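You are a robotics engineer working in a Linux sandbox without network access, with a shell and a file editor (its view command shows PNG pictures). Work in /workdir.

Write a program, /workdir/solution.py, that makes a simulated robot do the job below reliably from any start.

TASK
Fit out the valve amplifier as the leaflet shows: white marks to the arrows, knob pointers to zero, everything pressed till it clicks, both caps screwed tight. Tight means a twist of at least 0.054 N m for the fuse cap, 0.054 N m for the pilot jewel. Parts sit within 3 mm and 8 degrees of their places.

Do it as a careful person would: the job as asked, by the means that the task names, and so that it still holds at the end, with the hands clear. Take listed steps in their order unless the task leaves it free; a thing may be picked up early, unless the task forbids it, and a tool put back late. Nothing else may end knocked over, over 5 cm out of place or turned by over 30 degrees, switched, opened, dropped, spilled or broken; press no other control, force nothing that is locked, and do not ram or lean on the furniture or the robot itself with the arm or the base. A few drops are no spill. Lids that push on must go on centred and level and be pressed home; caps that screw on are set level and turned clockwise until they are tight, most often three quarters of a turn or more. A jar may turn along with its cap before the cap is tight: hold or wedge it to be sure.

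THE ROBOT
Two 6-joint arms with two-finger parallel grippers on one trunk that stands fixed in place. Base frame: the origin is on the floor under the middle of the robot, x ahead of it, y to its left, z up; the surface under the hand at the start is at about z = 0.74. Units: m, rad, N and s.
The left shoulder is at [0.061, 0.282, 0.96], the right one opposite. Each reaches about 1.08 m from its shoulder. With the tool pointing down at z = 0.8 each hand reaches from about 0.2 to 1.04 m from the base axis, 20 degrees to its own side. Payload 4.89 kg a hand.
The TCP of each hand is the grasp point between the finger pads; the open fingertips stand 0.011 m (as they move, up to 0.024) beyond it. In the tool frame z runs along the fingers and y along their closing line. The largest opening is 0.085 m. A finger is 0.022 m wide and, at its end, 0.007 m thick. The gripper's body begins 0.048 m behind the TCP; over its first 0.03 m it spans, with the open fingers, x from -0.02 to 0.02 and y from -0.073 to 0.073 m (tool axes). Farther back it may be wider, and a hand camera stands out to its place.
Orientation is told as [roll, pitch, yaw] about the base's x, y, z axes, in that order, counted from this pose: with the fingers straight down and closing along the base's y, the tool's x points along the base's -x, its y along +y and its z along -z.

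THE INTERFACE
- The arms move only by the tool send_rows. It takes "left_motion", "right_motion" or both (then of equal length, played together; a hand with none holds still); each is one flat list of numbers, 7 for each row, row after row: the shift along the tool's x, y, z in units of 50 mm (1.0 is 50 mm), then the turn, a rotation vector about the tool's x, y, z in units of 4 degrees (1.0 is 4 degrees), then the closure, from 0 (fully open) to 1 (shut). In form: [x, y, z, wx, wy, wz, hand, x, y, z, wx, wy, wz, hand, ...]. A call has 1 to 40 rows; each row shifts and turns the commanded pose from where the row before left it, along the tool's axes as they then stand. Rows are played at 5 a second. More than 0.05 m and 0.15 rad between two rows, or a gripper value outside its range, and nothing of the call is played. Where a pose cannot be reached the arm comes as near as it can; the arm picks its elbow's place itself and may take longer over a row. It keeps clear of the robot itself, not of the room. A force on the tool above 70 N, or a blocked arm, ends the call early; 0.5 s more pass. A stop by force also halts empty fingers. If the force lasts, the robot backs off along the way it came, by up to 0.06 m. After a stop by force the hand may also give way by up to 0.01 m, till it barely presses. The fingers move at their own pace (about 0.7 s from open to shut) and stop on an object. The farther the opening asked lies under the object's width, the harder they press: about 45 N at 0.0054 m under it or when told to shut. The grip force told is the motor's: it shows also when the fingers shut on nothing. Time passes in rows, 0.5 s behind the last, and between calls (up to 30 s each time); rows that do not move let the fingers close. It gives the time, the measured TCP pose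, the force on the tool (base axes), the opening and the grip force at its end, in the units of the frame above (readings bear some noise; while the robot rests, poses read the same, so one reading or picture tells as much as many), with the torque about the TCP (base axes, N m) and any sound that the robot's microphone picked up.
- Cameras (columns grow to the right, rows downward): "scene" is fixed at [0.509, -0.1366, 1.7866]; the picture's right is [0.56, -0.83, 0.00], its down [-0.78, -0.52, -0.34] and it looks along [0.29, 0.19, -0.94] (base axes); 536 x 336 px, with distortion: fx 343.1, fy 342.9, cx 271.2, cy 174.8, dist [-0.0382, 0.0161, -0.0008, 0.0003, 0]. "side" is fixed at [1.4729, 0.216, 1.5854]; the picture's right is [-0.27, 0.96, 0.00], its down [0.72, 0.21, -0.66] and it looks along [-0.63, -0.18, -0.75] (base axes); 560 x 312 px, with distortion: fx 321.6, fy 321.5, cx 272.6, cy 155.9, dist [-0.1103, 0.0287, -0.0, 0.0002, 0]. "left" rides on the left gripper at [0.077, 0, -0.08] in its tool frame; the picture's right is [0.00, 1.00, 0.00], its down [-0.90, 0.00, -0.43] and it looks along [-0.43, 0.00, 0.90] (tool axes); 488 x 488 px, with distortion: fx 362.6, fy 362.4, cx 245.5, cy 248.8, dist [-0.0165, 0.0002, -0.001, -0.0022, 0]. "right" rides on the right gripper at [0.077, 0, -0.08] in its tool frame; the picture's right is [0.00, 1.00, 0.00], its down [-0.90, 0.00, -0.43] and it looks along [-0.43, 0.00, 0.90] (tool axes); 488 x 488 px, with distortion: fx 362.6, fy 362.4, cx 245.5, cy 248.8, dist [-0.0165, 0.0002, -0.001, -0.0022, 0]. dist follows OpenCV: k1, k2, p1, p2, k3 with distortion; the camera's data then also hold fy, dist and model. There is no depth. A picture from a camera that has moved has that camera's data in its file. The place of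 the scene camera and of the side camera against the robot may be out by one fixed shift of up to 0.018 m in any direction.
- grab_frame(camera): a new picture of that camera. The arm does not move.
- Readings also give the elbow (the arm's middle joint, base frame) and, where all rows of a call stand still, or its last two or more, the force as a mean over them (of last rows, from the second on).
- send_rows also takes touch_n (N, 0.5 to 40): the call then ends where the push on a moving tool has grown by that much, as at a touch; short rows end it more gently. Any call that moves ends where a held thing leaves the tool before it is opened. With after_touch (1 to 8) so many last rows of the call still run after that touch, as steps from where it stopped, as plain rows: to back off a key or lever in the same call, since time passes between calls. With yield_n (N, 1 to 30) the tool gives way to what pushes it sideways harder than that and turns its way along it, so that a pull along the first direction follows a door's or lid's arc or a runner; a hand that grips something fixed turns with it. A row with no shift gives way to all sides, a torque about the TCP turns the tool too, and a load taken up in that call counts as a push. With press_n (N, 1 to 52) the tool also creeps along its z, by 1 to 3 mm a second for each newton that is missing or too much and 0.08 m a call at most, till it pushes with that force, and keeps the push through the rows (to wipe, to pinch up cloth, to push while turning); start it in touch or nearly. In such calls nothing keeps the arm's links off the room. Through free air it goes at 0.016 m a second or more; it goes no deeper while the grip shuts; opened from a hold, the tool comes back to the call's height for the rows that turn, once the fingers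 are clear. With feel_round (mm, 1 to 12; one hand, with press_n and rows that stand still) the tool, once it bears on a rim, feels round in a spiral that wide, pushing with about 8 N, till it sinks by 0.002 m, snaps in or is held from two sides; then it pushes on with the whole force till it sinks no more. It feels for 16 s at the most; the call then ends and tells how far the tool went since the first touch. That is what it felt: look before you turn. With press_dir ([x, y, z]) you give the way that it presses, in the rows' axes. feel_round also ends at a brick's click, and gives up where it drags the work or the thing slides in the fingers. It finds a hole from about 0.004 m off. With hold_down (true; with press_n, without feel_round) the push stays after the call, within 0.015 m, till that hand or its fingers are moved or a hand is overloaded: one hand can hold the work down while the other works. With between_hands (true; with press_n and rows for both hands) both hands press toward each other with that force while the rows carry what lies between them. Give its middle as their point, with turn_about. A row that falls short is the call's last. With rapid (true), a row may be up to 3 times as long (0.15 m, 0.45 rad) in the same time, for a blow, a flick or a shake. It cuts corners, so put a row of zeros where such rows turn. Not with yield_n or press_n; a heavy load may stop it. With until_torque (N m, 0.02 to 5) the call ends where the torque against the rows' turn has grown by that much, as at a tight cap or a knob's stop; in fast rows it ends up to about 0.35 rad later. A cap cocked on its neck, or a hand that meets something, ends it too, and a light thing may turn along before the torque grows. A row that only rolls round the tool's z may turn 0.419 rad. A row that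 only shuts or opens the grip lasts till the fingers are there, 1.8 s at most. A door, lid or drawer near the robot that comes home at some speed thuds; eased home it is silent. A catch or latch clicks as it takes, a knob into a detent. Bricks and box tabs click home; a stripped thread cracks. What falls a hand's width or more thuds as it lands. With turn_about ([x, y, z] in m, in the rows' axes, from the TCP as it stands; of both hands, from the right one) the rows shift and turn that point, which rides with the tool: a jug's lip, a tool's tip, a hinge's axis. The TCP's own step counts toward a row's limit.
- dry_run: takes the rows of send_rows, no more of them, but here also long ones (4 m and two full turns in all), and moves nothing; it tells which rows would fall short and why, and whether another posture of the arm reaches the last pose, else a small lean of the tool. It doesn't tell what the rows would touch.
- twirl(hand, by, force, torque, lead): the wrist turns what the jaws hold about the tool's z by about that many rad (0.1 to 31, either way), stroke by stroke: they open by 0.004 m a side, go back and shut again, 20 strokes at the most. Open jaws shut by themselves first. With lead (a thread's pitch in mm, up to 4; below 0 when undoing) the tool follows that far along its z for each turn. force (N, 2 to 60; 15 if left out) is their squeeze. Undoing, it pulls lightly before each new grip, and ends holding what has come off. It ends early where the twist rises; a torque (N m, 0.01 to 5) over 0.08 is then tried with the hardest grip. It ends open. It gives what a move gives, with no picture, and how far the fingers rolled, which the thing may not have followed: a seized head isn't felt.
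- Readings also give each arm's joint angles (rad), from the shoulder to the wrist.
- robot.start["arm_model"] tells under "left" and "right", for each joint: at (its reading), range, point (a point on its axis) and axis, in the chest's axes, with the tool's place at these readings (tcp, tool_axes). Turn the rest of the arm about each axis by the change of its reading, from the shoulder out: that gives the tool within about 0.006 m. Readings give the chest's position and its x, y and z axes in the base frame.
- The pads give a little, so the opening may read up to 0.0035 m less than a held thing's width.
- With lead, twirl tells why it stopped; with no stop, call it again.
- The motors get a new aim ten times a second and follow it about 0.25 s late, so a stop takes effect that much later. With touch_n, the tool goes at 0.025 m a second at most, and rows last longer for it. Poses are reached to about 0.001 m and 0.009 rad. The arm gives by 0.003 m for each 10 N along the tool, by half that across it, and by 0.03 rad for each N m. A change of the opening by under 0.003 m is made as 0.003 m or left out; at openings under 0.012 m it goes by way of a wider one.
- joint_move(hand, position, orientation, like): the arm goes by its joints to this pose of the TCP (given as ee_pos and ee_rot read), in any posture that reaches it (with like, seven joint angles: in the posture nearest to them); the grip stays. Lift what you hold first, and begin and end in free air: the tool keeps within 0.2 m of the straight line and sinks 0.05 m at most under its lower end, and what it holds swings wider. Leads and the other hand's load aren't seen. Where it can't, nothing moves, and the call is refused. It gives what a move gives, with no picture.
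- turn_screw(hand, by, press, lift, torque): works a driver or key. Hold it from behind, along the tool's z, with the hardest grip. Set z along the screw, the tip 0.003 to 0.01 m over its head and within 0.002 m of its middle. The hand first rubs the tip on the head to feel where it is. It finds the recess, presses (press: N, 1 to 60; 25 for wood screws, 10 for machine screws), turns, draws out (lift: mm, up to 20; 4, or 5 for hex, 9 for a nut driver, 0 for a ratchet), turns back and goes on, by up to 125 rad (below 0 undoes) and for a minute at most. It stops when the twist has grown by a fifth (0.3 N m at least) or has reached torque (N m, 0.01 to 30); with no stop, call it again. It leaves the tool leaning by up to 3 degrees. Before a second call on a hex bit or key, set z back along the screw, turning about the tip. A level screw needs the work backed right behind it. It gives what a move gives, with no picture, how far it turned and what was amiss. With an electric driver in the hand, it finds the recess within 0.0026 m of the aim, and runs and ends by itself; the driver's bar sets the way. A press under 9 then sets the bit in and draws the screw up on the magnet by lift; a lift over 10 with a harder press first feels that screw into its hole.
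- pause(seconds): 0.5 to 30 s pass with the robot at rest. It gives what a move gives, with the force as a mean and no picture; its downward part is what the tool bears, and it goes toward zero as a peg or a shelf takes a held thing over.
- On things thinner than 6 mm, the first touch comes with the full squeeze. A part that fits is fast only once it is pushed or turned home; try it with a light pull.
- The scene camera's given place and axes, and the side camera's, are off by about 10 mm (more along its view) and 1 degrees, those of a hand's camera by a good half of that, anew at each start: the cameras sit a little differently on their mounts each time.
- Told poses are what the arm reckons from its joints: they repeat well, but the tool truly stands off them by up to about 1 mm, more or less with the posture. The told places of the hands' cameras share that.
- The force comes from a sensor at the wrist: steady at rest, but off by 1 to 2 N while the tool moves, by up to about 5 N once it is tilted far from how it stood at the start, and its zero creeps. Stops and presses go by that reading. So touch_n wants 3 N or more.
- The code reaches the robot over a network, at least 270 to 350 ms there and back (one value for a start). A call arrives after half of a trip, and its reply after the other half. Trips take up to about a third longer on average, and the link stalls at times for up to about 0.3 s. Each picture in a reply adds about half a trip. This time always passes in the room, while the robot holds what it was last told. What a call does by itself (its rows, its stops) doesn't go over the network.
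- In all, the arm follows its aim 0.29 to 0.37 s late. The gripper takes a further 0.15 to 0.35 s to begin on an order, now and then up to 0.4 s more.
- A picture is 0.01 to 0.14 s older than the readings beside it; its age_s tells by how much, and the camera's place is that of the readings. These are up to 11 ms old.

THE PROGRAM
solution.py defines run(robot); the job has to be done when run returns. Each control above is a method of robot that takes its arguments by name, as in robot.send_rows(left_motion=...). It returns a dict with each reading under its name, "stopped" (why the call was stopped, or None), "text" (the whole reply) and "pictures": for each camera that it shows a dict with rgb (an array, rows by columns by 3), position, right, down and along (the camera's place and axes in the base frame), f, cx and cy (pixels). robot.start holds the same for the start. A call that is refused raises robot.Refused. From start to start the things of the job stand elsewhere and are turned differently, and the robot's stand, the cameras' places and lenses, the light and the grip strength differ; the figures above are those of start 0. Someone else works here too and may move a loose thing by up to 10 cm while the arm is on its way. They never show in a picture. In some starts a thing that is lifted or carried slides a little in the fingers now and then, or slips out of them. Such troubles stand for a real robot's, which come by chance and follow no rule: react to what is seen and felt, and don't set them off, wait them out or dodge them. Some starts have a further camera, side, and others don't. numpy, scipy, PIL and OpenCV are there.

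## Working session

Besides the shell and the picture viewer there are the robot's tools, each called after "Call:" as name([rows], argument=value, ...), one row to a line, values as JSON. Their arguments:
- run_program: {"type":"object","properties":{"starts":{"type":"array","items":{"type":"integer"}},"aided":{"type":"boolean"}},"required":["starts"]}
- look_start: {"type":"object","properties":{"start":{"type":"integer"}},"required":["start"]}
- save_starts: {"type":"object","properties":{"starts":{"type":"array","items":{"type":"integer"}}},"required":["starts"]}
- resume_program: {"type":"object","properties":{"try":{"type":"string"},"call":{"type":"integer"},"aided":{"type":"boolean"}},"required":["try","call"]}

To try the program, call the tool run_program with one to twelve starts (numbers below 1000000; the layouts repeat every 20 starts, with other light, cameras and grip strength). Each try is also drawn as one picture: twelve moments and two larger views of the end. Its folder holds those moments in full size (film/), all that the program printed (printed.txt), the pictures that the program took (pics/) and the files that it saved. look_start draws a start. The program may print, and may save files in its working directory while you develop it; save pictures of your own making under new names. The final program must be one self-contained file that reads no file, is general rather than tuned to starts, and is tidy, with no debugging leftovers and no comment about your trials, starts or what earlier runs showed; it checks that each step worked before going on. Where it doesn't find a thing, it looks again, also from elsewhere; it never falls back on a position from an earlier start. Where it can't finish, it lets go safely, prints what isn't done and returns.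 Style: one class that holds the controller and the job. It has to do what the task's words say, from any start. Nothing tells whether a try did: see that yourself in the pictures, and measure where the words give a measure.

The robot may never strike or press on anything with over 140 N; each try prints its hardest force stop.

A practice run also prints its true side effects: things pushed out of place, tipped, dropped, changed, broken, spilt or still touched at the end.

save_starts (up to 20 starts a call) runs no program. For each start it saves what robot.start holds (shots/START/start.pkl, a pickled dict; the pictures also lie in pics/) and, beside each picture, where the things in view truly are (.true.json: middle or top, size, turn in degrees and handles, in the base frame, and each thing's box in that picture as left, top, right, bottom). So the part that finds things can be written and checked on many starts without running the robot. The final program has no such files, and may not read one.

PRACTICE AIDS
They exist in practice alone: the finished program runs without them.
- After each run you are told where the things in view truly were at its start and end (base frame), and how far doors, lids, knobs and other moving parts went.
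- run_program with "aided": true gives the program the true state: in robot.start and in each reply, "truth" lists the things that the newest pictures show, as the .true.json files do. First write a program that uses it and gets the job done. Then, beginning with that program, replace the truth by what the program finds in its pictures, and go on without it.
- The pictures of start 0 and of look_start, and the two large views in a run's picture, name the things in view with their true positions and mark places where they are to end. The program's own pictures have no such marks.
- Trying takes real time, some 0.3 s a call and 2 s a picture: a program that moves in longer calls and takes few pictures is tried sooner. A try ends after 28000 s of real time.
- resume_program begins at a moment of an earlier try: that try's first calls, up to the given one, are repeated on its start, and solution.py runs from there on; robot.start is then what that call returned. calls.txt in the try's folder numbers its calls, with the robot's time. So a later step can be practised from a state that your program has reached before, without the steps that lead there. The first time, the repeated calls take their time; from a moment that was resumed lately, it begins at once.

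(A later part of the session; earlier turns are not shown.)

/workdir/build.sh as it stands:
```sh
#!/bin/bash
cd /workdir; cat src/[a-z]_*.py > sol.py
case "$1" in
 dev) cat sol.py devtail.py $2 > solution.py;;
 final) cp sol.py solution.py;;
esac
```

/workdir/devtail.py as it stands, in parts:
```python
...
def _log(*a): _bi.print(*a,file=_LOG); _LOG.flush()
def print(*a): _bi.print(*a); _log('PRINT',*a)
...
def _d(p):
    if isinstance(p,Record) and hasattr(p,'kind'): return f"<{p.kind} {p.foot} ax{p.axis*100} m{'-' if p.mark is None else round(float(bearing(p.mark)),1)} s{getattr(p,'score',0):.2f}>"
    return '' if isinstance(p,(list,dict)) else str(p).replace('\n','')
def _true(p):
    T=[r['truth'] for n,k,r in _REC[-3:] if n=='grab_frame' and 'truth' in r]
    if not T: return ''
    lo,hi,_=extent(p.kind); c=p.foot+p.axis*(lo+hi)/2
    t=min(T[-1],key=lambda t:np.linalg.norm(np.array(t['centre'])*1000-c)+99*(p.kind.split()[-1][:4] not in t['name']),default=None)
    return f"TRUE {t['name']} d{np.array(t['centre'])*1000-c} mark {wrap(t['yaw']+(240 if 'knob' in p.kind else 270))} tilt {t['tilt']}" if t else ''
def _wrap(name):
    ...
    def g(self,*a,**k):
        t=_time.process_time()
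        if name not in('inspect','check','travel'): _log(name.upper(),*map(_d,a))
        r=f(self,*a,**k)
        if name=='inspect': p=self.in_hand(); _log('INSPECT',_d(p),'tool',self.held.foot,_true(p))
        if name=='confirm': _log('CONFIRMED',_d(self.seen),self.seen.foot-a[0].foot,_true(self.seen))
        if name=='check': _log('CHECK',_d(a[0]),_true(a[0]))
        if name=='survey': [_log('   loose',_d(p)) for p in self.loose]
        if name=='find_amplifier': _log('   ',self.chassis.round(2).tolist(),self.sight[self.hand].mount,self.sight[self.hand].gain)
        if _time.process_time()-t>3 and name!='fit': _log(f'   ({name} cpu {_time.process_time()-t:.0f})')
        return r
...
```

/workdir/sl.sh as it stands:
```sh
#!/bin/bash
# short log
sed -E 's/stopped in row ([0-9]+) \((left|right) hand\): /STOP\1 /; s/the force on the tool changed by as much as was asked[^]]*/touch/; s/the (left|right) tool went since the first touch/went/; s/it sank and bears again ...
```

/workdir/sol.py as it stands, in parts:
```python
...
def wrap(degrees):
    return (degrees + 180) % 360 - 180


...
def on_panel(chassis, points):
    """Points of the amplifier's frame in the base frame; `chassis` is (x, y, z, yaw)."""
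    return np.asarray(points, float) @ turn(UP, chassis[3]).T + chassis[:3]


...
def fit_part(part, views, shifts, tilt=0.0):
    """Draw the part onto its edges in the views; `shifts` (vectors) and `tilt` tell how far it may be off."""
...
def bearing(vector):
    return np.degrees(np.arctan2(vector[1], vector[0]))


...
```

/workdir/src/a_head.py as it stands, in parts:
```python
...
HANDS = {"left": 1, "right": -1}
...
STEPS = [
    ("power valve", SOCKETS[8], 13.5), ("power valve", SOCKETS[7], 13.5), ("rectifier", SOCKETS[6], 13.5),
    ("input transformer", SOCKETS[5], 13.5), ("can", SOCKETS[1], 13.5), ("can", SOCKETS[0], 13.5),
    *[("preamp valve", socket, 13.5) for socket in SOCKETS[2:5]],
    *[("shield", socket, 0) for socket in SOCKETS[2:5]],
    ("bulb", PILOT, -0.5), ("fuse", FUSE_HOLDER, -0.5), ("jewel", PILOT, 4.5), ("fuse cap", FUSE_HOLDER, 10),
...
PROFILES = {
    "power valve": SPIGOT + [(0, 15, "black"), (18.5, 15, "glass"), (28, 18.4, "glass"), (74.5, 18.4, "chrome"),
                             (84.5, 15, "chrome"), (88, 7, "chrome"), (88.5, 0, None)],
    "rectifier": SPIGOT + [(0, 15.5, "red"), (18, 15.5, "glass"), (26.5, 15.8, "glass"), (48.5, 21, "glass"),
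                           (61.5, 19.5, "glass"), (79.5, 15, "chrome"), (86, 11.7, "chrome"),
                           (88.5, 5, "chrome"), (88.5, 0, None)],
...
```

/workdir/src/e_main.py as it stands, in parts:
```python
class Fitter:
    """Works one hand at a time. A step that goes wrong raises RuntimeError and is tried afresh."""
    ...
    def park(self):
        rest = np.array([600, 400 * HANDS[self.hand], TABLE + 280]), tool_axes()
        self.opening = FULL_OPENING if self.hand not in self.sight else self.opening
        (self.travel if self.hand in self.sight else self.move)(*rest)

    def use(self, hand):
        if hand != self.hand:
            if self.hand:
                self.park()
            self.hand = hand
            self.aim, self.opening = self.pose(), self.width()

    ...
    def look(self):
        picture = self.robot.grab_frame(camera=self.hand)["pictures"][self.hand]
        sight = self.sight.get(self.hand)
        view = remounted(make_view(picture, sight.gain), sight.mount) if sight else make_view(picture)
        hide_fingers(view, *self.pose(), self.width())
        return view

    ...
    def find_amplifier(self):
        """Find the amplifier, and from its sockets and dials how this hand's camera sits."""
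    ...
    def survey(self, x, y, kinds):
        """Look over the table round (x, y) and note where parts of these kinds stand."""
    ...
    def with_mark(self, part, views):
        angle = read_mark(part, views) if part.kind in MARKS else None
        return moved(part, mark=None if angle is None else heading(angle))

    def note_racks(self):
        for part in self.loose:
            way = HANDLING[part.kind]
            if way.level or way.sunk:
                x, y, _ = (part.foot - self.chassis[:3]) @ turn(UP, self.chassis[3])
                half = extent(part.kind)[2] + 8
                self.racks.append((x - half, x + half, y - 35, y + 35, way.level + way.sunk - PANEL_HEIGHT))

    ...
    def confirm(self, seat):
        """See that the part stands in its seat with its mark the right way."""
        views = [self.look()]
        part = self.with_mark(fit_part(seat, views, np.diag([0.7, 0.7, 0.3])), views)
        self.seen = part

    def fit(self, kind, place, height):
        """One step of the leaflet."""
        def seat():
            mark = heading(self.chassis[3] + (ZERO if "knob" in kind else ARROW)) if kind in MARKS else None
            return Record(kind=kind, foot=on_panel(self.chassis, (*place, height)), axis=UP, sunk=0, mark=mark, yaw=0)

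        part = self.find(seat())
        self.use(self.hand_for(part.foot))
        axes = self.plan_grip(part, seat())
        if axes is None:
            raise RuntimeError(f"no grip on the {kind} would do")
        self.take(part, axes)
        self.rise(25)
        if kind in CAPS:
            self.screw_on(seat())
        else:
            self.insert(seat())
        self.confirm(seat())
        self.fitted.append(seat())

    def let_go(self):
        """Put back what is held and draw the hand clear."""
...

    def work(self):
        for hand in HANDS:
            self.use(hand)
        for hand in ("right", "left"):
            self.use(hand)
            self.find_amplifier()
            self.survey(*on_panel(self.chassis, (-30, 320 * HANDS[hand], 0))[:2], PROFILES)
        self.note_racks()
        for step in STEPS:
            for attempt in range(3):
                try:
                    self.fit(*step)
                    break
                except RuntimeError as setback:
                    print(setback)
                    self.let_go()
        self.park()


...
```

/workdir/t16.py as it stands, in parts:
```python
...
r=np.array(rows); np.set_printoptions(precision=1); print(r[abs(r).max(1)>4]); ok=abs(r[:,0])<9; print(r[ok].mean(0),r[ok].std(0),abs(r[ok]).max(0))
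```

```bash
cd /workdir; python3 - <<'E'
import re,glob,collections
S=collections.defaultdict(list)
for f in sorted(glob.glob('runs/015_*/log.txt')):
    for l in open(f):
        if l.startswith('CONFIRMED'):
            m=re.match(r'CONFIRMED <([a-z ]+) \[.*? m(\S+) s(\S+)>',l); S[m[1]].append((float(m[3]),m[2]))
for k,v in S.items():
    t=150 if 'knob' in k else 180
    e=[abs((float(m)-t+180)%360-180) for s,m in v if m!='-']
    print(k,len(v),sorted(s for s,m in v)[:4],'unread',sum(m=='-' for s,m in v),'maxerr',[round(x,1) for x in sorted(e)[-3:]])
E
awk -v a="fuse cap" -v n=1 '/^FIT/{if(index($0,a))c++; on=(index($0,a)&&c==n)} on' runs/015_start1/log.txt | ./sl.sh 170 | tail -32; tail -n2 runs/015_start1/log.txt
```

```text
power valve 17 [0.17, 0.32, 0.35, 0.35] unread 0 maxerr [1.0, 1.3, 1.4]
rectifier 10 [0.27, 0.27, 0.31, 0.31] unread 0 maxerr [0.5, 0.8, 1.0]
input transformer 6 [0.36, 0.39, 0.42, 0.47] unread 0 maxerr [1.1, 1.4, 1.6]
can 19 [0.18, 0.27, 0.28, 0.28] unread 0 maxerr [2.0, 2.6, 3.4]
preamp valve 26 [0.23, 0.25, 0.26, 0.26] unread 0 maxerr [2.7, 2.8, 3.2]
shield 23 [0.36, 0.37, 0.38, 0.43] unread 23 maxerr []
fuse 9 [0.15, 0.16, 0.2, 0.2] unread 9 maxerr []
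jewel 9 [0.15, 0.17, 0.17, 0.19] unread 9 maxerr []
fuse cap 7 [0.33, 0.34, 0.36, 0.36] unread 7 maxerr []
cream knob 19 [0.24, 0.26, 0.27, 0.3] unread 0 maxerr [1.0, 1.6, 2.9]
bulb 7 [0.11, 0.13, 0.17, 0.17] unread 7 maxerr []
black knob 8 [0.36, 0.47, 0.51, 0.53] unread 0 maxerr [0.5, 0.6, 0.6]
red knob 8 [0.28, 0.38, 0.41, 0.46] unread 0 maxerr [0.5, 0.6, 0.8]
 457 t=812 l 1 p=[769.1 120.2 880.1] r=[0.2 -0.2 32. ] F=[-0.3 -0.7 -0.7] Tz=-0.02 w=33.6 
 458 t=815 l 6 p=[688.3 369. 880.7] r=[-0.2 0. 0.2] F=[-0.4 -0.7 -0.1] Tz=-0.01 w=33.6 
 459 t=817 l 1 p=[689.8 371.8 880.7] r=[0.3 0. 0.2] F=[-0.6 -0.1 0. ] Tz=-0.01 w=33.6 
 460 t=819 l 2 p=[689.1 371. 815.9] r=[0. 0.1 -0.2] F=[-0.3 0. -0.2] Tz=-0.02 w=33.6 
 461 t=820 l 1 p=[689.1 371. 815.8] r=[0. 0.1 -0.2] F=[-0.5 0. 0.3] Tz=-0.01 w=33.6 
CHECK <fuse cap [690. 370.8 749.5] ax[0. 0. 100.] m- s0.50> TRUE fuse cap d[-0. -0.8 -1. ] mark -180.0 tilt 0
 463 t=821 l 1 p=[689.1 371. 815.9] r=[0. 0.1 -0.2] F=[-0.3 0. 0.2] Tz=-0.02 w=33.6 
 464 t=824 l 4 {'tn': 6} p=[689.6 371. 780.5] r=[0. 0.1 -0.2] F=[-0.1 -0.1 -0.4] Tz=0.0 w=33.6 
CHECK <fuse cap [690.2 370.6 749.4] ax[0. 0. 100.] m- s0.50> TRUE fuse cap d[-0.2 -0.6 -0.9] mark -180.0 tilt 0
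 466 t=826 l 1 p=[689.5 370.9 780.5] r=[0. 0.1 -0.2] F=[0.3 0.1 0.3] Tz=-0.02 w=18.4 
 467 t=827 l 2 p=[689. 370.5 805.6] r=[0. 0.1 -0.2] F=[0.2 0. -0.6] Tz=-0.02 w=18.4 
 468 t=828 l 1 p=[690.7 370.7 805.5] r=[0. 0.1 -0.2] F=[-0.4 -0.2 -0.6] Tz=-0.02 w=18.4 
HOVER <fuse cap [768.9 171. 808.4] ax[0. 0. 100.] m- s0.00>
 469 t=832 l 5 p=[769.4 172.4 867.9] r=[0. 0.1 -0.2] F=[-0.2 -0.2 0. ] Tz=-0.02 w=18.4 
 470 t=834 l 1 p=[768.6 170.1 867.5] r=[0. 0.1 0.3] F=[-0.2 -0.2 -0.8] Tz=-0.02 w=18.4 
INSPECT <fuse cap [769.2 170.1 836.6] ax[-0. -0. 100.] m- s0.28> tool [-0.6 0. 30.9] TRUE fuse cap d[-0.2 -0.1 -1.1] mark -179.0 tilt 0
 472 t=835 l 1 p=[768.5 170.2 867.4] r=[0. 0.1 0.3] F=[-0.2 0. -0.5] Tz=-0.01 w=18.4 
 473 t=838 l 13 {'tn': 3} p=[768.4 170.2 842.1] r=[0. 0.1 0.3] F=[-0.4 -0.3 0. ] Tz=-0.01 w=18.4 ['STOP12 touch]
 474 t=843 l 8 {'pn': 6, 'fr': 2} p=[768.2 170.2 841.9] r=[0. -0.3 0.3] F=[1.2 -0.7 0.3] Tz=-0.02 w=18.4 ['went: [-0.0002, 0.0, -0.0001]', 'STOP8 sank']
 475 t=845 l 4 {'pn': 3} p=[768.2 170.2 841.8] r=[0. -0.4 0.3] F=[-0.6 -0.5 4.3] Tz=-0.02 w=18.4 
 476 t=875 l twirl0 {'by': 8, 'force': 15, 'torque': 0.07, 'lead': 1.5} p=[769.2 170.2 839.3] r=[0.3 -0.3 -97.8] F=[-0.6 -0.2 -0.5] Tz=-0.02 w=28.0 ['fingers rolled: 7.99
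 477 t=911 l twirl0 {'by': 8, 'force': 15, 'torque': 0.07, 'lead': 1.5} p=[769. 170.4 838.9] r=[-0.1 -0.8 -10.2] F=[-0.5 0.6 0. ] Tz=-0.03 w=27.6 ['fingers rolled: 4.433'
TIGHTEN
 478 t=913 l 7 p=[769.4 170.2 838.6] r=[0. -0.2 40. ] F=[-0.5 0.1 0.2] Tz=-0.02 w=27.6 
 479 t=915 l pause0 {'seconds': 1} p=[769.4 170.2 838.6] r=[0. -0.2 39.9] F=[-0.5 0. -0.3] Tz=-0.02 w=27.6 
 480 t=916 l 1 p=[769.2 170.5 838.6] r=[0. -0.2 40. ] F=[-1.7 1.4 -0.1] Tz=0.03 w=18.4 
 481 t=918 l 4 p=[769.2 170.5 838.6] r=[0. -0.2 36.5] F=[-0.7 -0.3 0.1] Tz=0.34 w=18.4 
 482 t=920 l pause0 {'seconds': 1} p=[769.2 170.5 838.6] r=[-0.2 -0.2 36.1] F=[-1. -0.2 -0.2] Tz=0.12 w=18.4 
 483 t=921 l 1 p=[769.2 170.5 838.6] r=[-0.1 -0.2 36.1] F=[-0.7 -0.3 -0.1] Tz=-0.02 w=27.6 
 484 t=923 l 3 p=[769.1 170.4 873.8] r=[-0.2 -0.2 36.1] F=[-0.4 0.1 -0.7] Tz=-0.02 w=27.6 
CONFIRM <fuse cap [768.9 171. 808.4] ax[0. 0. 100.] m- s0.00>
CONFIRMED <fuse cap [768.4 170.3 808.3] ax[0. 0. 100.] m- s0.33> [-0.5 -0.7 -0.1] TRUE fuse cap d[0.6 -0.3 -0.8] mark -180.0 tilt 0
  690 t=1307 r send_1  p=[ 600.7 -400.2 1020.2] r=[ 0.   0.2 -0.2] F=[-0.5 -0.5 -0.8] Tz=-0.01 w=30.0 
cpu 57.185334476
```

```bash
cd /workdir; python3 - <<'E'
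p='src/e_main.py'; s=open(p).read()
s=s.replace('''        """See that the part stands in its seat with its mark the right way."""
        views = [self.look()]
        part = self.with_mark(fit_part(seat, views, np.diag([0.7, 0.7, 0.3])), views)
        self.seen = part
''','''        """See that the part stands in its seat with its mark the right way; if not, it counts as loose."""
        views = [self.look()]
        part = self.with_mark(fit_part(seat, views, np.diag([0.7, 0.7, 0.3])), views)
        if part.score < 0.05:
            raise RuntimeError(f"the {seat.kind} is not in its seat")
        if part.mark is not None and abs(wrap(bearing(part.mark) - bearing(seat.mark))) > 5.5:
            self.loose.append(part)
            raise RuntimeError(f"the mark of the {seat.kind} points the wrong way")
        return part
''')
s=s.replace('''        self.confirm(seat())
        self.fitted.append(seat())
''','''        self.fitted.append(self.confirm(seat()))
''')
s=s[:s.index('    def work(self):')]+'''    def persist(self, action, *arguments):
        """Do something, and try it afresh after each setback."""
        for _ in range(4):
            try:
                return action(*arguments)
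            except RuntimeError as setback:
                print(f"Setback: {setback}.")
                self.let_go()
        raise RuntimeError("too many setbacks")

    def work(self):
        try:
            for hand in HANDS:
                self.use(hand)
            for hand in ("right", "left"):
                self.use(hand)
                self.find_amplifier()
                self.survey(*on_panel(self.chassis, (-30, 320 * HANDS[hand], 0))[:2], PROFILES)
            self.note_racks()
            for step in STEPS:
                self.persist(self.fit, *step)
            print("The amplifier is fitted out.")
        except (RuntimeError, self.robot.Refused) as reason:
            print(f"Stopped: {reason}. Not fitted:", ", ".join(step[0] for step in STEPS[len(self.fitted):]))
        try:
            self.park()
        except RuntimeError as reason:
            print(f"The hand could not be parked: {reason}.")


def run(robot):
    Fitter(robot).work()
'''
open(p,'w').write(s)
p='devtail.py'; s=open(p).read()
s=s.replace("_log('CONFIRMED',_d(self.seen),self.seen.foot-a[0].foot,_true(self.seen))","_log('CONFIRMED',_d(r),r.foot-a[0].foot,_true(r))")
open(p,'w').write(s)
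E
./build.sh dev; python3 -c "import solution"; rm -f log.txt
```

```text
(no output)
```

Call:
run_program(starts=[100,101,102,103,104,105,106,107,108,109,110,111])

```text
start 100: the program ran to its end; ended at 1133 s after 559 calls; force stops 0; side effects: none; picture: runs/016_start100/film.png
truly, at the start (base frame, m): rectifier valve middle [0.925, 0.405, 0.802], turned -75.0 degrees; power valve middle [0.925, 0.265, 0.802], turned -75.0 degrees; power valve middle [0.925, 0.335, 0.802], turned -89.0 degrees; can capacitor middle [0.84, 0.265, 0.787], turned -101.0 degrees; can capacitor middle [0.84, 0.405, 0.787], turned -112.0 degrees; input transformer middle [0.84, 0.335, 0.78], turned -96.0 degrees; preamp valve middle [0.925, -0.225, 0.791], turned -95.0 degrees; preamp valve middle [0.925, -0.295, 0.791], turned -113.0 degrees; preamp valve middle [0.925, -0.365, 0.791], turned -113.0 degrees; valve shield middle [0.84, -0.225, 0.791], turned -90.0 degrees; valve shield middle [0.84, -0.295, 0.791], turned -90.0 degrees; valve shield middle [0.84, -0.365, 0.791], turned -90.0 degrees; fuse cap middle [0.69, 0.37, 0.762], turned -90.0 degrees; pilot jewel middle [0.69, 0.3, 0.764], turned -90.0 degrees; red pointer knob middle [0.76, -0.365, 0.759], turned -65.0 degrees; cream pointer knob middle [0.76, -0.225, 0.759], turned -82.0 degrees
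truly, at the end (base frame, m): rectifier valve middle [0.917, 0.075, 0.848], turned -90.0 degrees; power valve middle [0.918, -0.05, 0.848], turned -90.0 degrees; power valve middle [0.917, 0.012, 0.848], turned -89.0 degrees; can capacitor middle [0.838, 0.11, 0.834], turned -91.0 degrees; can capacitor middle [0.837, 0.17, 0.834], turned -90.0 degrees; input transformer middle [0.837, -0.13, 0.827], turned -91.0 degrees; preamp valve middle [0.838, 0.05, 0.837], turned -87.0 degrees; preamp valve middle [0.838, -0.01, 0.837], turned -89.0 degrees; preamp valve middle [0.838, -0.07, 0.838], turned -87.0 degrees; valve shield middle [0.837, 0.05, 0.84], turned -90.0 degrees; valve shield middle [0.837, -0.011, 0.839], turned -92.0 degrees; valve shield middle [0.837, -0.07, 0.84], turned -92.0 degrees; fuse cap middle [0.769, 0.17, 0.821], turned -90.0 degrees; pilot jewel middle [0.769, 0.12, 0.817], turned -84.0 degrees; red pointer knob middle [0.769, 0.06, 0.81], turned -91.0 degrees; cream pointer knob middle [0.769, 0.0, 0.81], turned -90.0 degrees
Setback: the mark of the preamp valve points the wrong way.
The amplifier is fitted out.

start 101: the program ran to its end; ended at 344 s after 181 calls; force stops 0; side effects: none; picture: runs/016_start101/film.png
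truly, at the start (base frame, m): mains fuse middle [0.758, 0.335, 0.765], turned -90.0 degrees; rectifier valve middle [0.925, 0.405, 0.802], turned -75.0 degrees; power valve middle [0.925, 0.265, 0.802], turned -75.0 degrees; power valve middle [0.925, 0.335, 0.802], turned -89.0 degrees; can capacitor middle [0.84, 0.265, 0.787], turned -101.0 degrees; can capacitor middle [0.84, 0.405, 0.787], turned -112.0 degrees; input transformer middle [0.84, 0.335, 0.78], turned -96.0 degrees; preamp valve middle [0.925, -0.225, 0.791], turned -95.0 degrees; preamp valve middle [0.925, -0.295, 0.791], turned -113.0 degrees; preamp valve middle [0.925, -0.365, 0.791], turned -113.0 degrees; valve shield middle [0.84, -0.225, 0.791], turned -90.0 degrees; valve shield middle [0.84, -0.295, 0.791], turned -90.0 degrees; valve shield middle [0.84, -0.365, 0.791], turned -90.0 degrees; pilot bulb middle [0.758, 0.265, 0.763], turned -90.0 degrees; fuse cap middle [0.69, 0.37, 0.762], turned -90.0 degrees; pilot jewel middle [0.69, 0.3, 0.764], turned -90.0 degrees
truly, at the end (base frame, m): rectifier valve middle [0.917, 0.075, 0.848], turned -92.0 degrees; power valve middle [0.917, -0.05, 0.848], turned -90.0 degrees; power valve middle [0.918, 0.012, 0.849], turned -91.0 degrees; can capacitor middle [0.84, 0.265, 0.787], turned -101.0 degrees; can capacitor middle [0.84, 0.405, 0.787], turned -112.0 degrees; input transformer middle [0.842, 0.226, 0.779], turned -113.0 degrees; preamp valve middle [0.925, -0.225, 0.791], turned -95.0 degrees; preamp valve middle [0.925, -0.295, 0.791], turned -113.0 degrees; preamp valve middle [0.925, -0.365, 0.791], turned -113.0 degrees; valve shield middle [0.84, -0.225, 0.791], turned -90.0 degrees; valve shield middle [0.84, -0.295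, 0.791], turned -90.0 degrees; valve shield middle [0.84, -0.365, 0.791], turned -90.0 degrees; fuse cap middle [0.69, 0.37, 0.762], turned -90.0 degrees; pilot jewel middle [0.69, 0.3, 0.764], turned -90.0 degrees; red pointer knob middle [0.76, -0.365, 0.759], turned -65.0 degrees; cream pointer knob middle [0.76, -0.225, 0.759], turned -82.0 degrees
Setback: the mark of the rectifier points the wrong way.
Setback: the input transformer slipped out of the fingers.
Setback: no grip on the input transformer would do.
Setback: no grip on the input transformer would do.
Setback: no grip on the input transformer would do.
Stopped: too many setbacks. Not fitted: input transformer, can, can, preamp valve, preamp valve, preamp valve, shield, shield, shield, bulb, fuse, jewel, fuse cap, red knob, cream knob, cream knob, black knob

start 102: the program ran to its end; ended at 250 s after 127 calls; force stops 0; side effects: none; picture: runs/016_start102/film.png
truly, at the start (base frame, m): rectifier valve middle [0.925, 0.405, 0.802], turned -75.0 degrees; power valve middle [0.925, 0.265, 0.802], turned -75.0 degrees; power valve middle [0.925, 0.335, 0.802], turned -89.0 degrees; can capacitor middle [0.84, 0.265, 0.787], turned -101.0 degrees; can capacitor middle [0.84, 0.405, 0.787], turned -112.0 degrees; input transformer middle [0.84, 0.335, 0.78], turned -96.0 degrees; preamp valve middle [0.925, -0.225, 0.791], turned -95.0 degrees; preamp valve middle [0.925, -0.295, 0.791], turned -113.0 degrees; preamp valve middle [0.925, -0.365, 0.791], turned -113.0 degrees; valve shield middle [0.84, -0.225, 0.791], turned -90.0 degrees; valve shield middle [0.84, -0.295, 0.791], turned -90.0 degrees; valve shield middle [0.84, -0.365, 0.791], turned -90.0 degrees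; pilot bulb middle [0.758, 0.265, 0.763], turned -90.0 degrees; fuse cap middle [0.69, 0.37, 0.762], turned -90.0 degrees; pilot jewel middle [0.69, 0.3, 0.764], turned -90.0 degrees; red pointer knob middle [0.76, -0.365, 0.759], turned -65.0 degrees
truly, at the end (base frame, m): mains fuse middle [0.758, 0.335, 0.765], turned -90.0 degrees; rectifier valve middle [0.917, 0.075, 0.849], turned -91.0 degrees; power valve middle [0.917, -0.05, 0.849], turned -91.0 degrees; power valve middle [0.918, 0.012, 0.849], turned -90.0 degrees; can capacitor middle [0.84, 0.265, 0.787], turned -101.0 degrees; can capacitor middle [0.84, 0.405, 0.787], turned -112.0 degrees; input transformer middle [0.837, 0.342, 0.78], turned -101.0 degrees; preamp valve middle [0.925, -0.225, 0.791], turned -95.0 degrees; preamp valve middle [0.925, -0.295, 0.791], turned -113.0 degrees; preamp valve middle [0.925, -0.365, 0.791], turned -113.0 degrees; valve shield middle [0.84, -0.225, 0.791], turned -90.0 degrees; valve shield middle [0.84, -0.295, 0.791], turned -90.0 degrees; valve shield middle [0.84, -0.365, 0.791], turned -90.0 degrees; fuse cap middle [0.69, 0.37, 0.762], turned -90.0 degrees; pilot jewel middle [0.69, 0.3, 0.764], turned -90.0 degrees; red pointer knob middle [0.76, -0.365, 0.759], turned -65.0 degrees
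Setback: the input transformer slipped out of the fingers.
Stopped: the left hand was stopped: stopped in row 2 (left hand): the held thing left the tool; the commanded pose is now the measured one. Not fitted: input transformer, can, can, preamp valve, preamp valve, preamp valve, shield, shield, shield, bulb, fuse, jewel, fuse cap, red knob, cream knob, cream knob, black knob

start 103: the program ran to its end; ended at 1055 s after 511 calls; force stops 0; side effects: none; picture: runs/016_start103/film.png
truly, at the start (base frame, m): mains fuse middle [0.758, 0.335, 0.765], turned -90.0 degrees; rectifier valve middle [0.925, 0.405, 0.802], turned -75.0 degrees; power valve middle [0.925, 0.265, 0.802], turned -75.0 degrees; power valve middle [0.925, 0.335, 0.802], turned -89.0 degrees; can capacitor middle [0.84, 0.265, 0.787], turned -101.0 degrees; can capacitor middle [0.84, 0.405, 0.787], turned -112.0 degrees; input transformer middle [0.84, 0.335, 0.78], turned -96.0 degrees; preamp valve middle [0.925, -0.225, 0.791], turned -95.0 degrees; preamp valve middle [0.925, -0.295, 0.791], turned -113.0 degrees; preamp valve middle [0.925, -0.365, 0.791], turned -113.0 degrees; valve shield middle [0.84, -0.225, 0.791], turned -90.0 degrees; valve shield middle [0.84, -0.295, 0.791], turned -90.0 degrees; valve shield middle [0.84, -0.365, 0.791], turned -90.0 degrees; pilot bulb middle [0.758, 0.265, 0.763], turned -90.0 degrees; fuse cap middle [0.69, 0.37, 0.762], turned -90.0 degrees; pilot jewel middle [0.69, 0.3, 0.764], turned -90.0 degrees
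truly, at the end (base frame, m): rectifier valve middle [0.917, 0.075, 0.848], turned -88.0 degrees; power valve middle [0.917, -0.05, 0.848], turned -89.0 degrees; power valve middle [0.917, 0.012, 0.848], turned -89.0 degrees; can capacitor middle [0.838, 0.11, 0.834], turned -88.0 degrees; can capacitor middle [0.839, 0.17, 0.834], turned -87.0 degrees; input transformer middle [0.837, -0.13, 0.827], turned -88.0 degrees; preamp valve middle [0.837, 0.05, 0.837], turned -91.0 degrees; preamp valve middle [0.837, -0.01, 0.837], turned -90.0 degrees; preamp valve middle [0.837, -0.07, 0.837], turned -89.0 degrees; valve shield middle [0.837, 0.05, 0.84], turned -90.0 degrees; valve shield middle [0.837, -0.01, 0.84], turned -90.0 degrees; valve shield middle [0.837, -0.07, 0.84], turned -90.0 degrees; fuse cap middle [0.769, 0.17, 0.821], turned -89.0 degrees; pilot jewel middle [0.769, 0.12, 0.817], turned -90.0 degrees; red pointer knob middle [0.769, 0.06, 0.81], turned -91.0 degrees; cream pointer knob middle [0.769, 0.0, 0.81], turned -91.0 degrees
The amplifier is fitted out.

start 104: the program ran to its end; ended at 1085 s after 537 calls; force stops 0; side effects: none; picture: runs/016_start104/film.png
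truly, at the start (base frame, m): mains fuse middle [0.758, 0.335, 0.765], turned -90.0 degrees; rectifier valve middle [0.925, 0.405, 0.802], turned -75.0 degrees; power valve middle [0.925, 0.265, 0.802], turned -75.0 degrees; power valve middle [0.925, 0.335, 0.802], turned -89.0 degrees; can capacitor middle [0.84, 0.265, 0.787], turned -101.0 degrees; can capacitor middle [0.84, 0.405, 0.787], turned -112.0 degrees; input transformer middle [0.84, 0.335, 0.78], turned -96.0 degrees; preamp valve middle [0.925, -0.225, 0.791], turned -95.0 degrees; preamp valve middle [0.925, -0.295, 0.791], turned -113.0 degrees; preamp valve middle [0.925, -0.365, 0.791], turned -113.0 degrees; valve shield middle [0.84, -0.225, 0.791], turned -90.0 degrees; valve shield middle [0.84, -0.295, 0.791], turned -90.0 degrees; valve shield middle [0.84, -0.365, 0.791], turned -90.0 degrees; pilot bulb middle [0.758, 0.265, 0.763], turned -90.0 degrees; fuse cap middle [0.69, 0.37, 0.762], turned -90.0 degrees; pilot jewel middle [0.69, 0.3, 0.764], turned -90.0 degrees
truly, at the end (base frame, m): rectifier valve middle [0.917, 0.075, 0.849], turned -89.0 degrees; power valve middle [0.916, -0.05, 0.849], turned -90.0 degrees; power valve middle [0.916, 0.012, 0.848], turned -90.0 degrees; can capacitor middle [0.839, 0.11, 0.835], turned -90.0 degrees; can capacitor middle [0.837, 0.17, 0.833], turned -90.0 degrees; input transformer middle [0.837, -0.13, 0.827], turned -90.0 degrees; preamp valve middle [0.837, 0.05, 0.837], turned -91.0 degrees; preamp valve middle [0.837, -0.01, 0.837], turned -89.0 degrees; preamp valve middle [0.837, -0.07, 0.838], turned -87.0 degrees; valve shield middle [0.837, 0.05, 0.84], turned -90.0 degrees; valve shield middle [0.837, -0.01, 0.84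], turned -90.0 degrees; valve shield middle [0.837, -0.07, 0.84], turned -90.0 degrees; fuse cap middle [0.769, 0.17, 0.821], turned -88.0 degrees; pilot jewel middle [0.769, 0.12, 0.817], turned -90.0 degrees; red pointer knob middle [0.769, 0.06, 0.81], turned -92.0 degrees; cream pointer knob middle [0.769, 0.0, 0.81], turned -90.0 degrees
Setback: the cream knob is no longer where it was.
The amplifier is fitted out.

start 105: the program ran to its end; ended at 1081 s after 538 calls; force stops 0; side effects: none; picture: runs/016_start105/film.png
truly, at the start (base frame, m): mains fuse middle [0.758, 0.335, 0.765], turned -90.0 degrees; rectifier valve middle [0.925, 0.405, 0.802], turned -75.0 degrees; power valve middle [0.925, 0.265, 0.802], turned -75.0 degrees; power valve middle [0.925, 0.335, 0.802], turned -89.0 degrees; can capacitor middle [0.84, 0.265, 0.787], turned -101.0 degrees; can capacitor middle [0.84, 0.405, 0.787], turned -112.0 degrees; input transformer middle [0.84, 0.335, 0.78], turned -96.0 degrees; preamp valve middle [0.925, -0.225, 0.791], turned -95.0 degrees; preamp valve middle [0.925, -0.295, 0.791], turned -113.0 degrees; preamp valve middle [0.925, -0.365, 0.791], turned -113.0 degrees; valve shield middle [0.84, -0.225, 0.791], turned -90.0 degrees; valve shield middle [0.84, -0.295, 0.791], turned -90.0 degrees; valve shield middle [0.84, -0.365, 0.791], turned -90.0 degrees; pilot bulb middle [0.758, 0.265, 0.763], turned -90.0 degrees; fuse cap middle [0.69, 0.37, 0.762], turned -90.0 degrees; pilot jewel middle [0.69, 0.3, 0.764], turned -90.0 degrees
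truly, at the end (base frame, m): rectifier valve middle [0.917, 0.075, 0.848], turned -91.0 degrees; power valve middle [0.917, -0.05, 0.849], turned -92.0 degrees; power valve middle [0.917, 0.012, 0.848], turned -89.0 degrees; can capacitor middle [0.839, 0.11, 0.834], turned -88.0 degrees; can capacitor middle [0.837, 0.17, 0.834], turned -87.0 degrees; input transformer middle [0.837, -0.13, 0.827], turned -88.0 degrees; preamp valve middle [0.838, 0.05, 0.837], turned -89.0 degrees; preamp valve middle [0.838, -0.01, 0.837], turned -89.0 degrees; preamp valve middle [0.837, -0.07, 0.837], turned -90.0 degrees; valve shield middle [0.837, 0.05, 0.84], turned -92.0 degrees; valve shield middle [0.837, -0.01, 0.84], turned -91.0 degrees; valve shield middle [0.837, -0.07, 0.84], turned -90.0 degrees; fuse cap middle [0.769, 0.17, 0.821], turned -105.0 degrees; pilot jewel middle [0.769, 0.12, 0.817], turned -90.0 degrees; red pointer knob middle [0.769, 0.06, 0.81], turned -90.0 degrees; cream pointer knob middle [0.769, 0.0, 0.81], turned -91.0 degrees
The amplifier is fitted out.

start 106: the program ran to its end; ended at 1159 s after 551 calls; force stops 0; side effects: none; picture: runs/016_start106/film.png
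truly, at the start (base frame, m): mains fuse middle [0.758, 0.335, 0.765], turned -90.0 degrees; rectifier valve middle [0.925, 0.405, 0.802], turned -75.0 degrees; power valve middle [0.925, 0.265, 0.802], turned -75.0 degrees; power valve middle [0.925, 0.335, 0.802], turned -89.0 degrees; can capacitor middle [0.84, 0.265, 0.787], turned -101.0 degrees; can capacitor middle [0.84, 0.405, 0.787], turned -112.0 degrees; input transformer middle [0.84, 0.335, 0.78], turned -96.0 degrees; preamp valve middle [0.925, -0.225, 0.791], turned -95.0 degrees; preamp valve middle [0.925, -0.295, 0.791], turned -113.0 degrees; preamp valve middle [0.925, -0.365, 0.791], turned -113.0 degrees; valve shield middle [0.84, -0.225, 0.791], turned -90.0 degrees; valve shield middle [0.84, -0.295, 0.791], turned -90.0 degrees; valve shield middle [0.84, -0.365, 0.791], turned -90.0 degrees; pilot bulb middle [0.758, 0.265, 0.763], turned -90.0 degrees; fuse cap middle [0.69, 0.37, 0.762], turned -90.0 degrees; pilot jewel middle [0.69, 0.3, 0.764], turned -90.0 degrees
truly, at the end (base frame, m): rectifier valve middle [0.917, 0.074, 0.849], turned -91.0 degrees; power valve middle [0.916, -0.051, 0.849], turned -91.0 degrees; power valve middle [0.916, 0.011, 0.849], turned -91.0 degrees; can capacitor middle [0.838, 0.109, 0.834], turned -92.0 degrees; can capacitor middle [0.836, 0.169, 0.833], turned -91.0 degrees; input transformer middle [0.837, -0.131, 0.827], turned -92.0 degrees; preamp valve middle [0.837, 0.049, 0.837], turned -89.0 degrees; preamp valve middle [0.837, -0.011, 0.837], turned -88.0 degrees; preamp valve middle [0.838, -0.071, 0.837], turned -89.0 degrees; valve shield middle [0.837, 0.049, 0.84], turned -90.0 degrees; valve shield middle [0.837, -0.011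, 0.84], turned -91.0 degrees; valve shield middle [0.837, -0.071, 0.84], turned -90.0 degrees; fuse cap middle [0.769, 0.169, 0.821], turned -90.0 degrees; pilot jewel middle [0.769, 0.119, 0.817], turned -91.0 degrees; red pointer knob middle [0.769, 0.059, 0.81], turned -91.0 degrees; cream pointer knob middle [0.769, -0.001, 0.81], turned -91.0 degrees
The amplifier is fitted out.

start 107: the program ran to its end; ended at 1026 s after 529 calls; force stops 0; side effects: none; picture: runs/016_start107/film.png
truly, at the start (base frame, m): mains fuse middle [0.758, 0.335, 0.765], turned -90.0 degrees; rectifier valve middle [0.925, 0.405, 0.802], turned -75.0 degrees; power valve middle [0.925, 0.265, 0.802], turned -75.0 degrees; power valve middle [0.925, 0.335, 0.802], turned -89.0 degrees; can capacitor middle [0.84, 0.265, 0.787], turned -101.0 degrees; can capacitor middle [0.84, 0.405, 0.787], turned -112.0 degrees; input transformer middle [0.84, 0.335, 0.78], turned -96.0 degrees; preamp valve middle [0.925, -0.225, 0.791], turned -95.0 degrees; preamp valve middle [0.925, -0.295, 0.791], turned -113.0 degrees; preamp valve middle [0.925, -0.365, 0.791], turned -113.0 degrees; valve shield middle [0.84, -0.225, 0.791], turned -90.0 degrees; valve shield middle [0.84, -0.295, 0.791], turned -90.0 degrees; valve shield middle [0.84, -0.365, 0.791], turned -90.0 degrees; pilot bulb middle [0.758, 0.265, 0.763], turned -90.0 degrees; fuse cap middle [0.69, 0.37, 0.762], turned -90.0 degrees; pilot jewel middle [0.69, 0.3, 0.764], turned -90.0 degrees
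truly, at the end (base frame, m): rectifier valve middle [0.916, 0.075, 0.848], turned -91.0 degrees; power valve middle [0.916, -0.05, 0.848], turned -89.0 degrees; power valve middle [0.916, 0.012, 0.848], turned -89.0 degrees; can capacitor middle [0.839, 0.11, 0.834], turned -91.0 degrees; can capacitor middle [0.837, 0.17, 0.834], turned -90.0 degrees; input transformer middle [0.837, -0.13, 0.827], turned -90.0 degrees; preamp valve middle [0.837, 0.05, 0.837], turned -91.0 degrees; preamp valve middle [0.837, -0.01, 0.837], turned -90.0 degrees; preamp valve middle [0.837, -0.07, 0.837], turned -89.0 degrees; valve shield middle [0.837, 0.05, 0.84], turned -90.0 degrees; valve shield middle [0.837, -0.01, 0.84], turned -90.0 degrees; valve shield middle [0.837, -0.07, 0.84], turned -89.0 degrees; fuse cap middle [0.769, 0.169, 0.821], turned -87.0 degrees; pilot jewel middle [0.769, 0.119, 0.817], turned -90.0 degrees; red pointer knob middle [0.769, 0.059, 0.81], turned -91.0 degrees; cream pointer knob middle [0.769, -0.001, 0.81], turned -90.0 degrees
The amplifier is fitted out.

start 108: the program ran to its end; ended at 1071 s after 545 calls; force stops 0; side effects: none; picture: runs/016_start108/film.png
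truly, at the start (base frame, m): mains fuse middle [0.758, 0.335, 0.765], turned -90.0 degrees; rectifier valve middle [0.925, 0.405, 0.802], turned -75.0 degrees; power valve middle [0.925, 0.265, 0.802], turned -75.0 degrees; power valve middle [0.925, 0.335, 0.802], turned -89.0 degrees; can capacitor middle [0.84, 0.265, 0.787], turned -101.0 degrees; can capacitor middle [0.84, 0.405, 0.787], turned -112.0 degrees; input transformer middle [0.84, 0.335, 0.78], turned -96.0 degrees; preamp valve middle [0.925, -0.225, 0.791], turned -95.0 degrees; preamp valve middle [0.925, -0.295, 0.791], turned -113.0 degrees; preamp valve middle [0.925, -0.365, 0.791], turned -113.0 degrees; valve shield middle [0.84, -0.225, 0.791], turned -90.0 degrees; valve shield middle [0.84, -0.295, 0.791], turned -90.0 degrees; valve shield middle [0.84, -0.365, 0.791], turned -90.0 degrees; pilot bulb middle [0.758, 0.265, 0.763], turned -90.0 degrees; fuse cap middle [0.69, 0.37, 0.762], turned -90.0 degrees; pilot jewel middle [0.69, 0.3, 0.764], turned -90.0 degrees
truly, at the end (base frame, m): rectifier valve middle [0.916, 0.075, 0.849], turned -92.0 degrees; power valve middle [0.918, -0.05, 0.849], turned -89.0 degrees; power valve middle [0.917, 0.012, 0.849], turned -92.0 degrees; can capacitor middle [0.839, 0.109, 0.835], turned -90.0 degrees; can capacitor middle [0.836, 0.169, 0.834], turned -90.0 degrees; input transformer middle [0.837, -0.131, 0.827], turned -88.0 degrees; preamp valve middle [0.837, 0.049, 0.837], turned -89.0 degrees; preamp valve middle [0.837, -0.011, 0.837], turned -89.0 degrees; preamp valve middle [0.836, -0.071, 0.837], turned -90.0 degrees; valve shield middle [0.837, 0.049, 0.84], turned -91.0 degrees; valve shield middle [0.837, -0.011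, 0.84], turned -90.0 degrees; valve shield middle [0.837, -0.071, 0.84], turned -90.0 degrees; fuse cap middle [0.769, 0.169, 0.821], turned -105.0 degrees; pilot jewel middle [0.769, 0.119, 0.817], turned -84.0 degrees; red pointer knob middle [0.769, 0.059, 0.81], turned -90.0 degrees; cream pointer knob middle [0.769, -0.001, 0.81], turned -90.0 degrees
Setback: the red knob slipped out of the fingers.
The amplifier is fitted out.

start 109: the program ran to its end; ended at 612 s after 366 calls; force stops 0; side effects: none; picture: runs/016_start109/film.png
truly, at the start (base frame, m): mains fuse middle [0.758, 0.335, 0.765], turned -90.0 degrees; rectifier valve middle [0.925, 0.405, 0.802], turned -75.0 degrees; power valve middle [0.925, 0.265, 0.802], turned -75.0 degrees; power valve middle [0.925, 0.335, 0.802], turned -89.0 degrees; can capacitor middle [0.84, 0.265, 0.787], turned -101.0 degrees; can capacitor middle [0.84, 0.405, 0.787], turned -112.0 degrees; input transformer middle [0.84, 0.335, 0.78], turned -96.0 degrees; preamp valve middle [0.925, -0.225, 0.791], turned -95.0 degrees; preamp valve middle [0.925, -0.295, 0.791], turned -113.0 degrees; preamp valve middle [0.925, -0.365, 0.791], turned -113.0 degrees; valve shield middle [0.84, -0.225, 0.791], turned -90.0 degrees; valve shield middle [0.84, -0.295, 0.791], turned -90.0 degrees; valve shield middle [0.84, -0.365, 0.791], turned -90.0 degrees; pilot bulb middle [0.758, 0.265, 0.763], turned -90.0 degrees; fuse cap middle [0.69, 0.37, 0.762], turned -90.0 degrees; pilot jewel middle [0.69, 0.3, 0.764], turned -90.0 degrees
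truly, at the end (base frame, m): rectifier valve middle [0.917, 0.075, 0.848], turned -89.0 degrees; power valve middle [0.917, -0.05, 0.848], turned -90.0 degrees; power valve middle [0.917, 0.012, 0.848], turned -89.0 degrees; can capacitor middle [0.84, 0.265, 0.787], turned -101.0 degrees; can capacitor middle [0.836, 0.456, 0.771], turned 150.0 degrees; input transformer middle [0.845, 0.371, 0.782], turned 5.0 degrees; preamp valve middle [0.925, -0.225, 0.791], turned -95.0 degrees; preamp valve middle [0.925, -0.295, 0.791], turned -113.0 degrees; preamp valve middle [0.925, -0.365, 0.791], turned -113.0 degrees; valve shield middle [0.84, -0.225, 0.791], turned -90.0 degrees; valve shield middle [0.84, -0.295, 0.791], turned -90.0 degrees; valve shield middle [0.84, -0.365, 0.791], turned -90.0 degrees; pilot bulb middle [0.758, 0.265, 0.763], turned -90.0 degrees; fuse cap middle [0.69, 0.37, 0.762], turned -90.0 degrees; pilot jewel middle [0.69, 0.3, 0.764], turned -90.0 degrees; red pointer knob middle [0.76, -0.365, 0.759], turned -65.0 degrees
Setback: the mark of the rectifier points the wrong way.
Setback: the input transformer slipped out of the fingers.
Setback: no input transformer was found.
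Setback: no input transformer was found.
Setback: no input transformer was found.
Stopped: too many setbacks. Not fitted: input transformer, can, can, preamp valve, preamp valve, preamp valve, shield, shield, shield, bulb, fuse, jewel, fuse cap, red knob, cream knob, cream knob, black knob

start 110: the program ran to its end; ended at 1073 s after 554 calls; force stops 0; side effects: none; picture: runs/016_start110/film.png
truly, at the start (base frame, m): mains fuse middle [0.758, 0.335, 0.765], turned -90.0 degrees; rectifier valve middle [0.925, 0.405, 0.802], turned -75.0 degrees; power valve middle [0.925, 0.265, 0.802], turned -75.0 degrees; power valve middle [0.925, 0.335, 0.802], turned -89.0 degrees; can capacitor middle [0.84, 0.265, 0.787], turned -101.0 degrees; can capacitor middle [0.84, 0.405, 0.787], turned -112.0 degrees; input transformer middle [0.84, 0.335, 0.78], turned -96.0 degrees; preamp valve middle [0.925, -0.225, 0.791], turned -95.0 degrees; preamp valve middle [0.925, -0.295, 0.791], turned -113.0 degrees; preamp valve middle [0.925, -0.365, 0.791], turned -113.0 degrees; valve shield middle [0.84, -0.225, 0.791], turned -90.0 degrees; valve shield middle [0.84, -0.295, 0.791], turned -90.0 degrees; valve shield middle [0.84, -0.365, 0.791], turned -90.0 degrees; pilot bulb middle [0.758, 0.265, 0.763], turned -90.0 degrees; fuse cap middle [0.69, 0.37, 0.762], turned -90.0 degrees; pilot jewel middle [0.69, 0.3, 0.764], turned -90.0 degrees
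truly, at the end (base frame, m): rectifier valve middle [0.918, 0.075, 0.849], turned -89.0 degrees; power valve middle [0.917, -0.05, 0.848], turned -90.0 degrees; power valve middle [0.917, 0.012, 0.849], turned -89.0 degrees; can capacitor middle [0.838, 0.11, 0.834], turned -90.0 degrees; can capacitor middle [0.837, 0.17, 0.833], turned -89.0 degrees; input transformer middle [0.837, -0.13, 0.827], turned -88.0 degrees; preamp valve middle [0.837, 0.05, 0.837], turned -90.0 degrees; preamp valve middle [0.837, -0.01, 0.837], turned -91.0 degrees; preamp valve middle [0.838, -0.07, 0.837], turned -90.0 degrees; valve shield middle [0.837, 0.05, 0.84], turned -90.0 degrees; valve shield middle [0.837, -0.01, 0.84], turned -90.0 degrees; valve shield middle [0.837, -0.07, 0.84], turned -92.0 degrees; fuse cap middle [0.769, 0.17, 0.821], turned -90.0 degrees; pilot jewel middle [0.769, 0.12, 0.817], turned -105.0 degrees; red pointer knob middle [0.769, 0.06, 0.81], turned -91.0 degrees; cream pointer knob middle [0.769, 0.0, 0.81], turned -90.0 degrees
Setback: the cream knob is no longer where it was.
The amplifier is fitted out.

start 111: the program ran to its end; ended at 1061 s after 540 calls; force stops 0; side effects: none; picture: runs/016_start111/film.png
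truly, at the start (base frame, m): mains fuse middle [0.758, 0.335, 0.765], turned -90.0 degrees; rectifier valve middle [0.925, 0.405, 0.802], turned -75.0 degrees; power valve middle [0.925, 0.265, 0.802], turned -75.0 degrees; power valve middle [0.925, 0.335, 0.802], turned -89.0 degrees; can capacitor middle [0.84, 0.265, 0.787], turned -101.0 degrees; can capacitor middle [0.84, 0.405, 0.787], turned -112.0 degrees; input transformer middle [0.84, 0.335, 0.78], turned -96.0 degrees; preamp valve middle [0.925, -0.225, 0.791], turned -95.0 degrees; preamp valve middle [0.925, -0.295, 0.791], turned -113.0 degrees; preamp valve middle [0.925, -0.365, 0.791], turned -113.0 degrees; valve shield middle [0.84, -0.225, 0.791], turned -90.0 degrees; valve shield middle [0.84, -0.295, 0.791], turned -90.0 degrees; valve shield middle [0.84, -0.365, 0.791], turned -90.0 degrees; pilot bulb middle [0.758, 0.265, 0.763], turned -90.0 degrees; fuse cap middle [0.69, 0.37, 0.762], turned -90.0 degrees; pilot jewel middle [0.69, 0.3, 0.764], turned -90.0 degrees
truly, at the end (base frame, m): rectifier valve middle [0.917, 0.075, 0.849], turned -96.0 degrees; power valve middle [0.918, -0.05, 0.849], turned -91.0 degrees; power valve middle [0.918, 0.012, 0.849], turned -90.0 degrees; can capacitor middle [0.839, 0.11, 0.834], turned -91.0 degrees; can capacitor middle [0.837, 0.17, 0.833], turned -90.0 degrees; input transformer middle [0.837, -0.13, 0.827], turned -91.0 degrees; preamp valve middle [0.837, 0.05, 0.837], turned -91.0 degrees; preamp valve middle [0.837, -0.01, 0.837], turned -89.0 degrees; preamp valve middle [0.837, -0.07, 0.837], turned -91.0 degrees; valve shield middle [0.837, 0.05, 0.84], turned -91.0 degrees; valve shield middle [0.837, -0.01, 0.84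], turned -92.0 degrees; valve shield middle [0.837, -0.07, 0.84], turned -90.0 degrees; fuse cap middle [0.769, 0.17, 0.821], turned -91.0 degrees; pilot jewel middle [0.769, 0.12, 0.817], turned -90.0 degrees; red pointer knob middle [0.769, 0.06, 0.81], turned -90.0 degrees; cream pointer knob middle [0.769, -0.06, 0.81], turned -90.0 degrees
Setback: the cream knob slipped out of the fingers.
Setback: the cream knob is no longer where it was.
The amplifier is fitted out.
```

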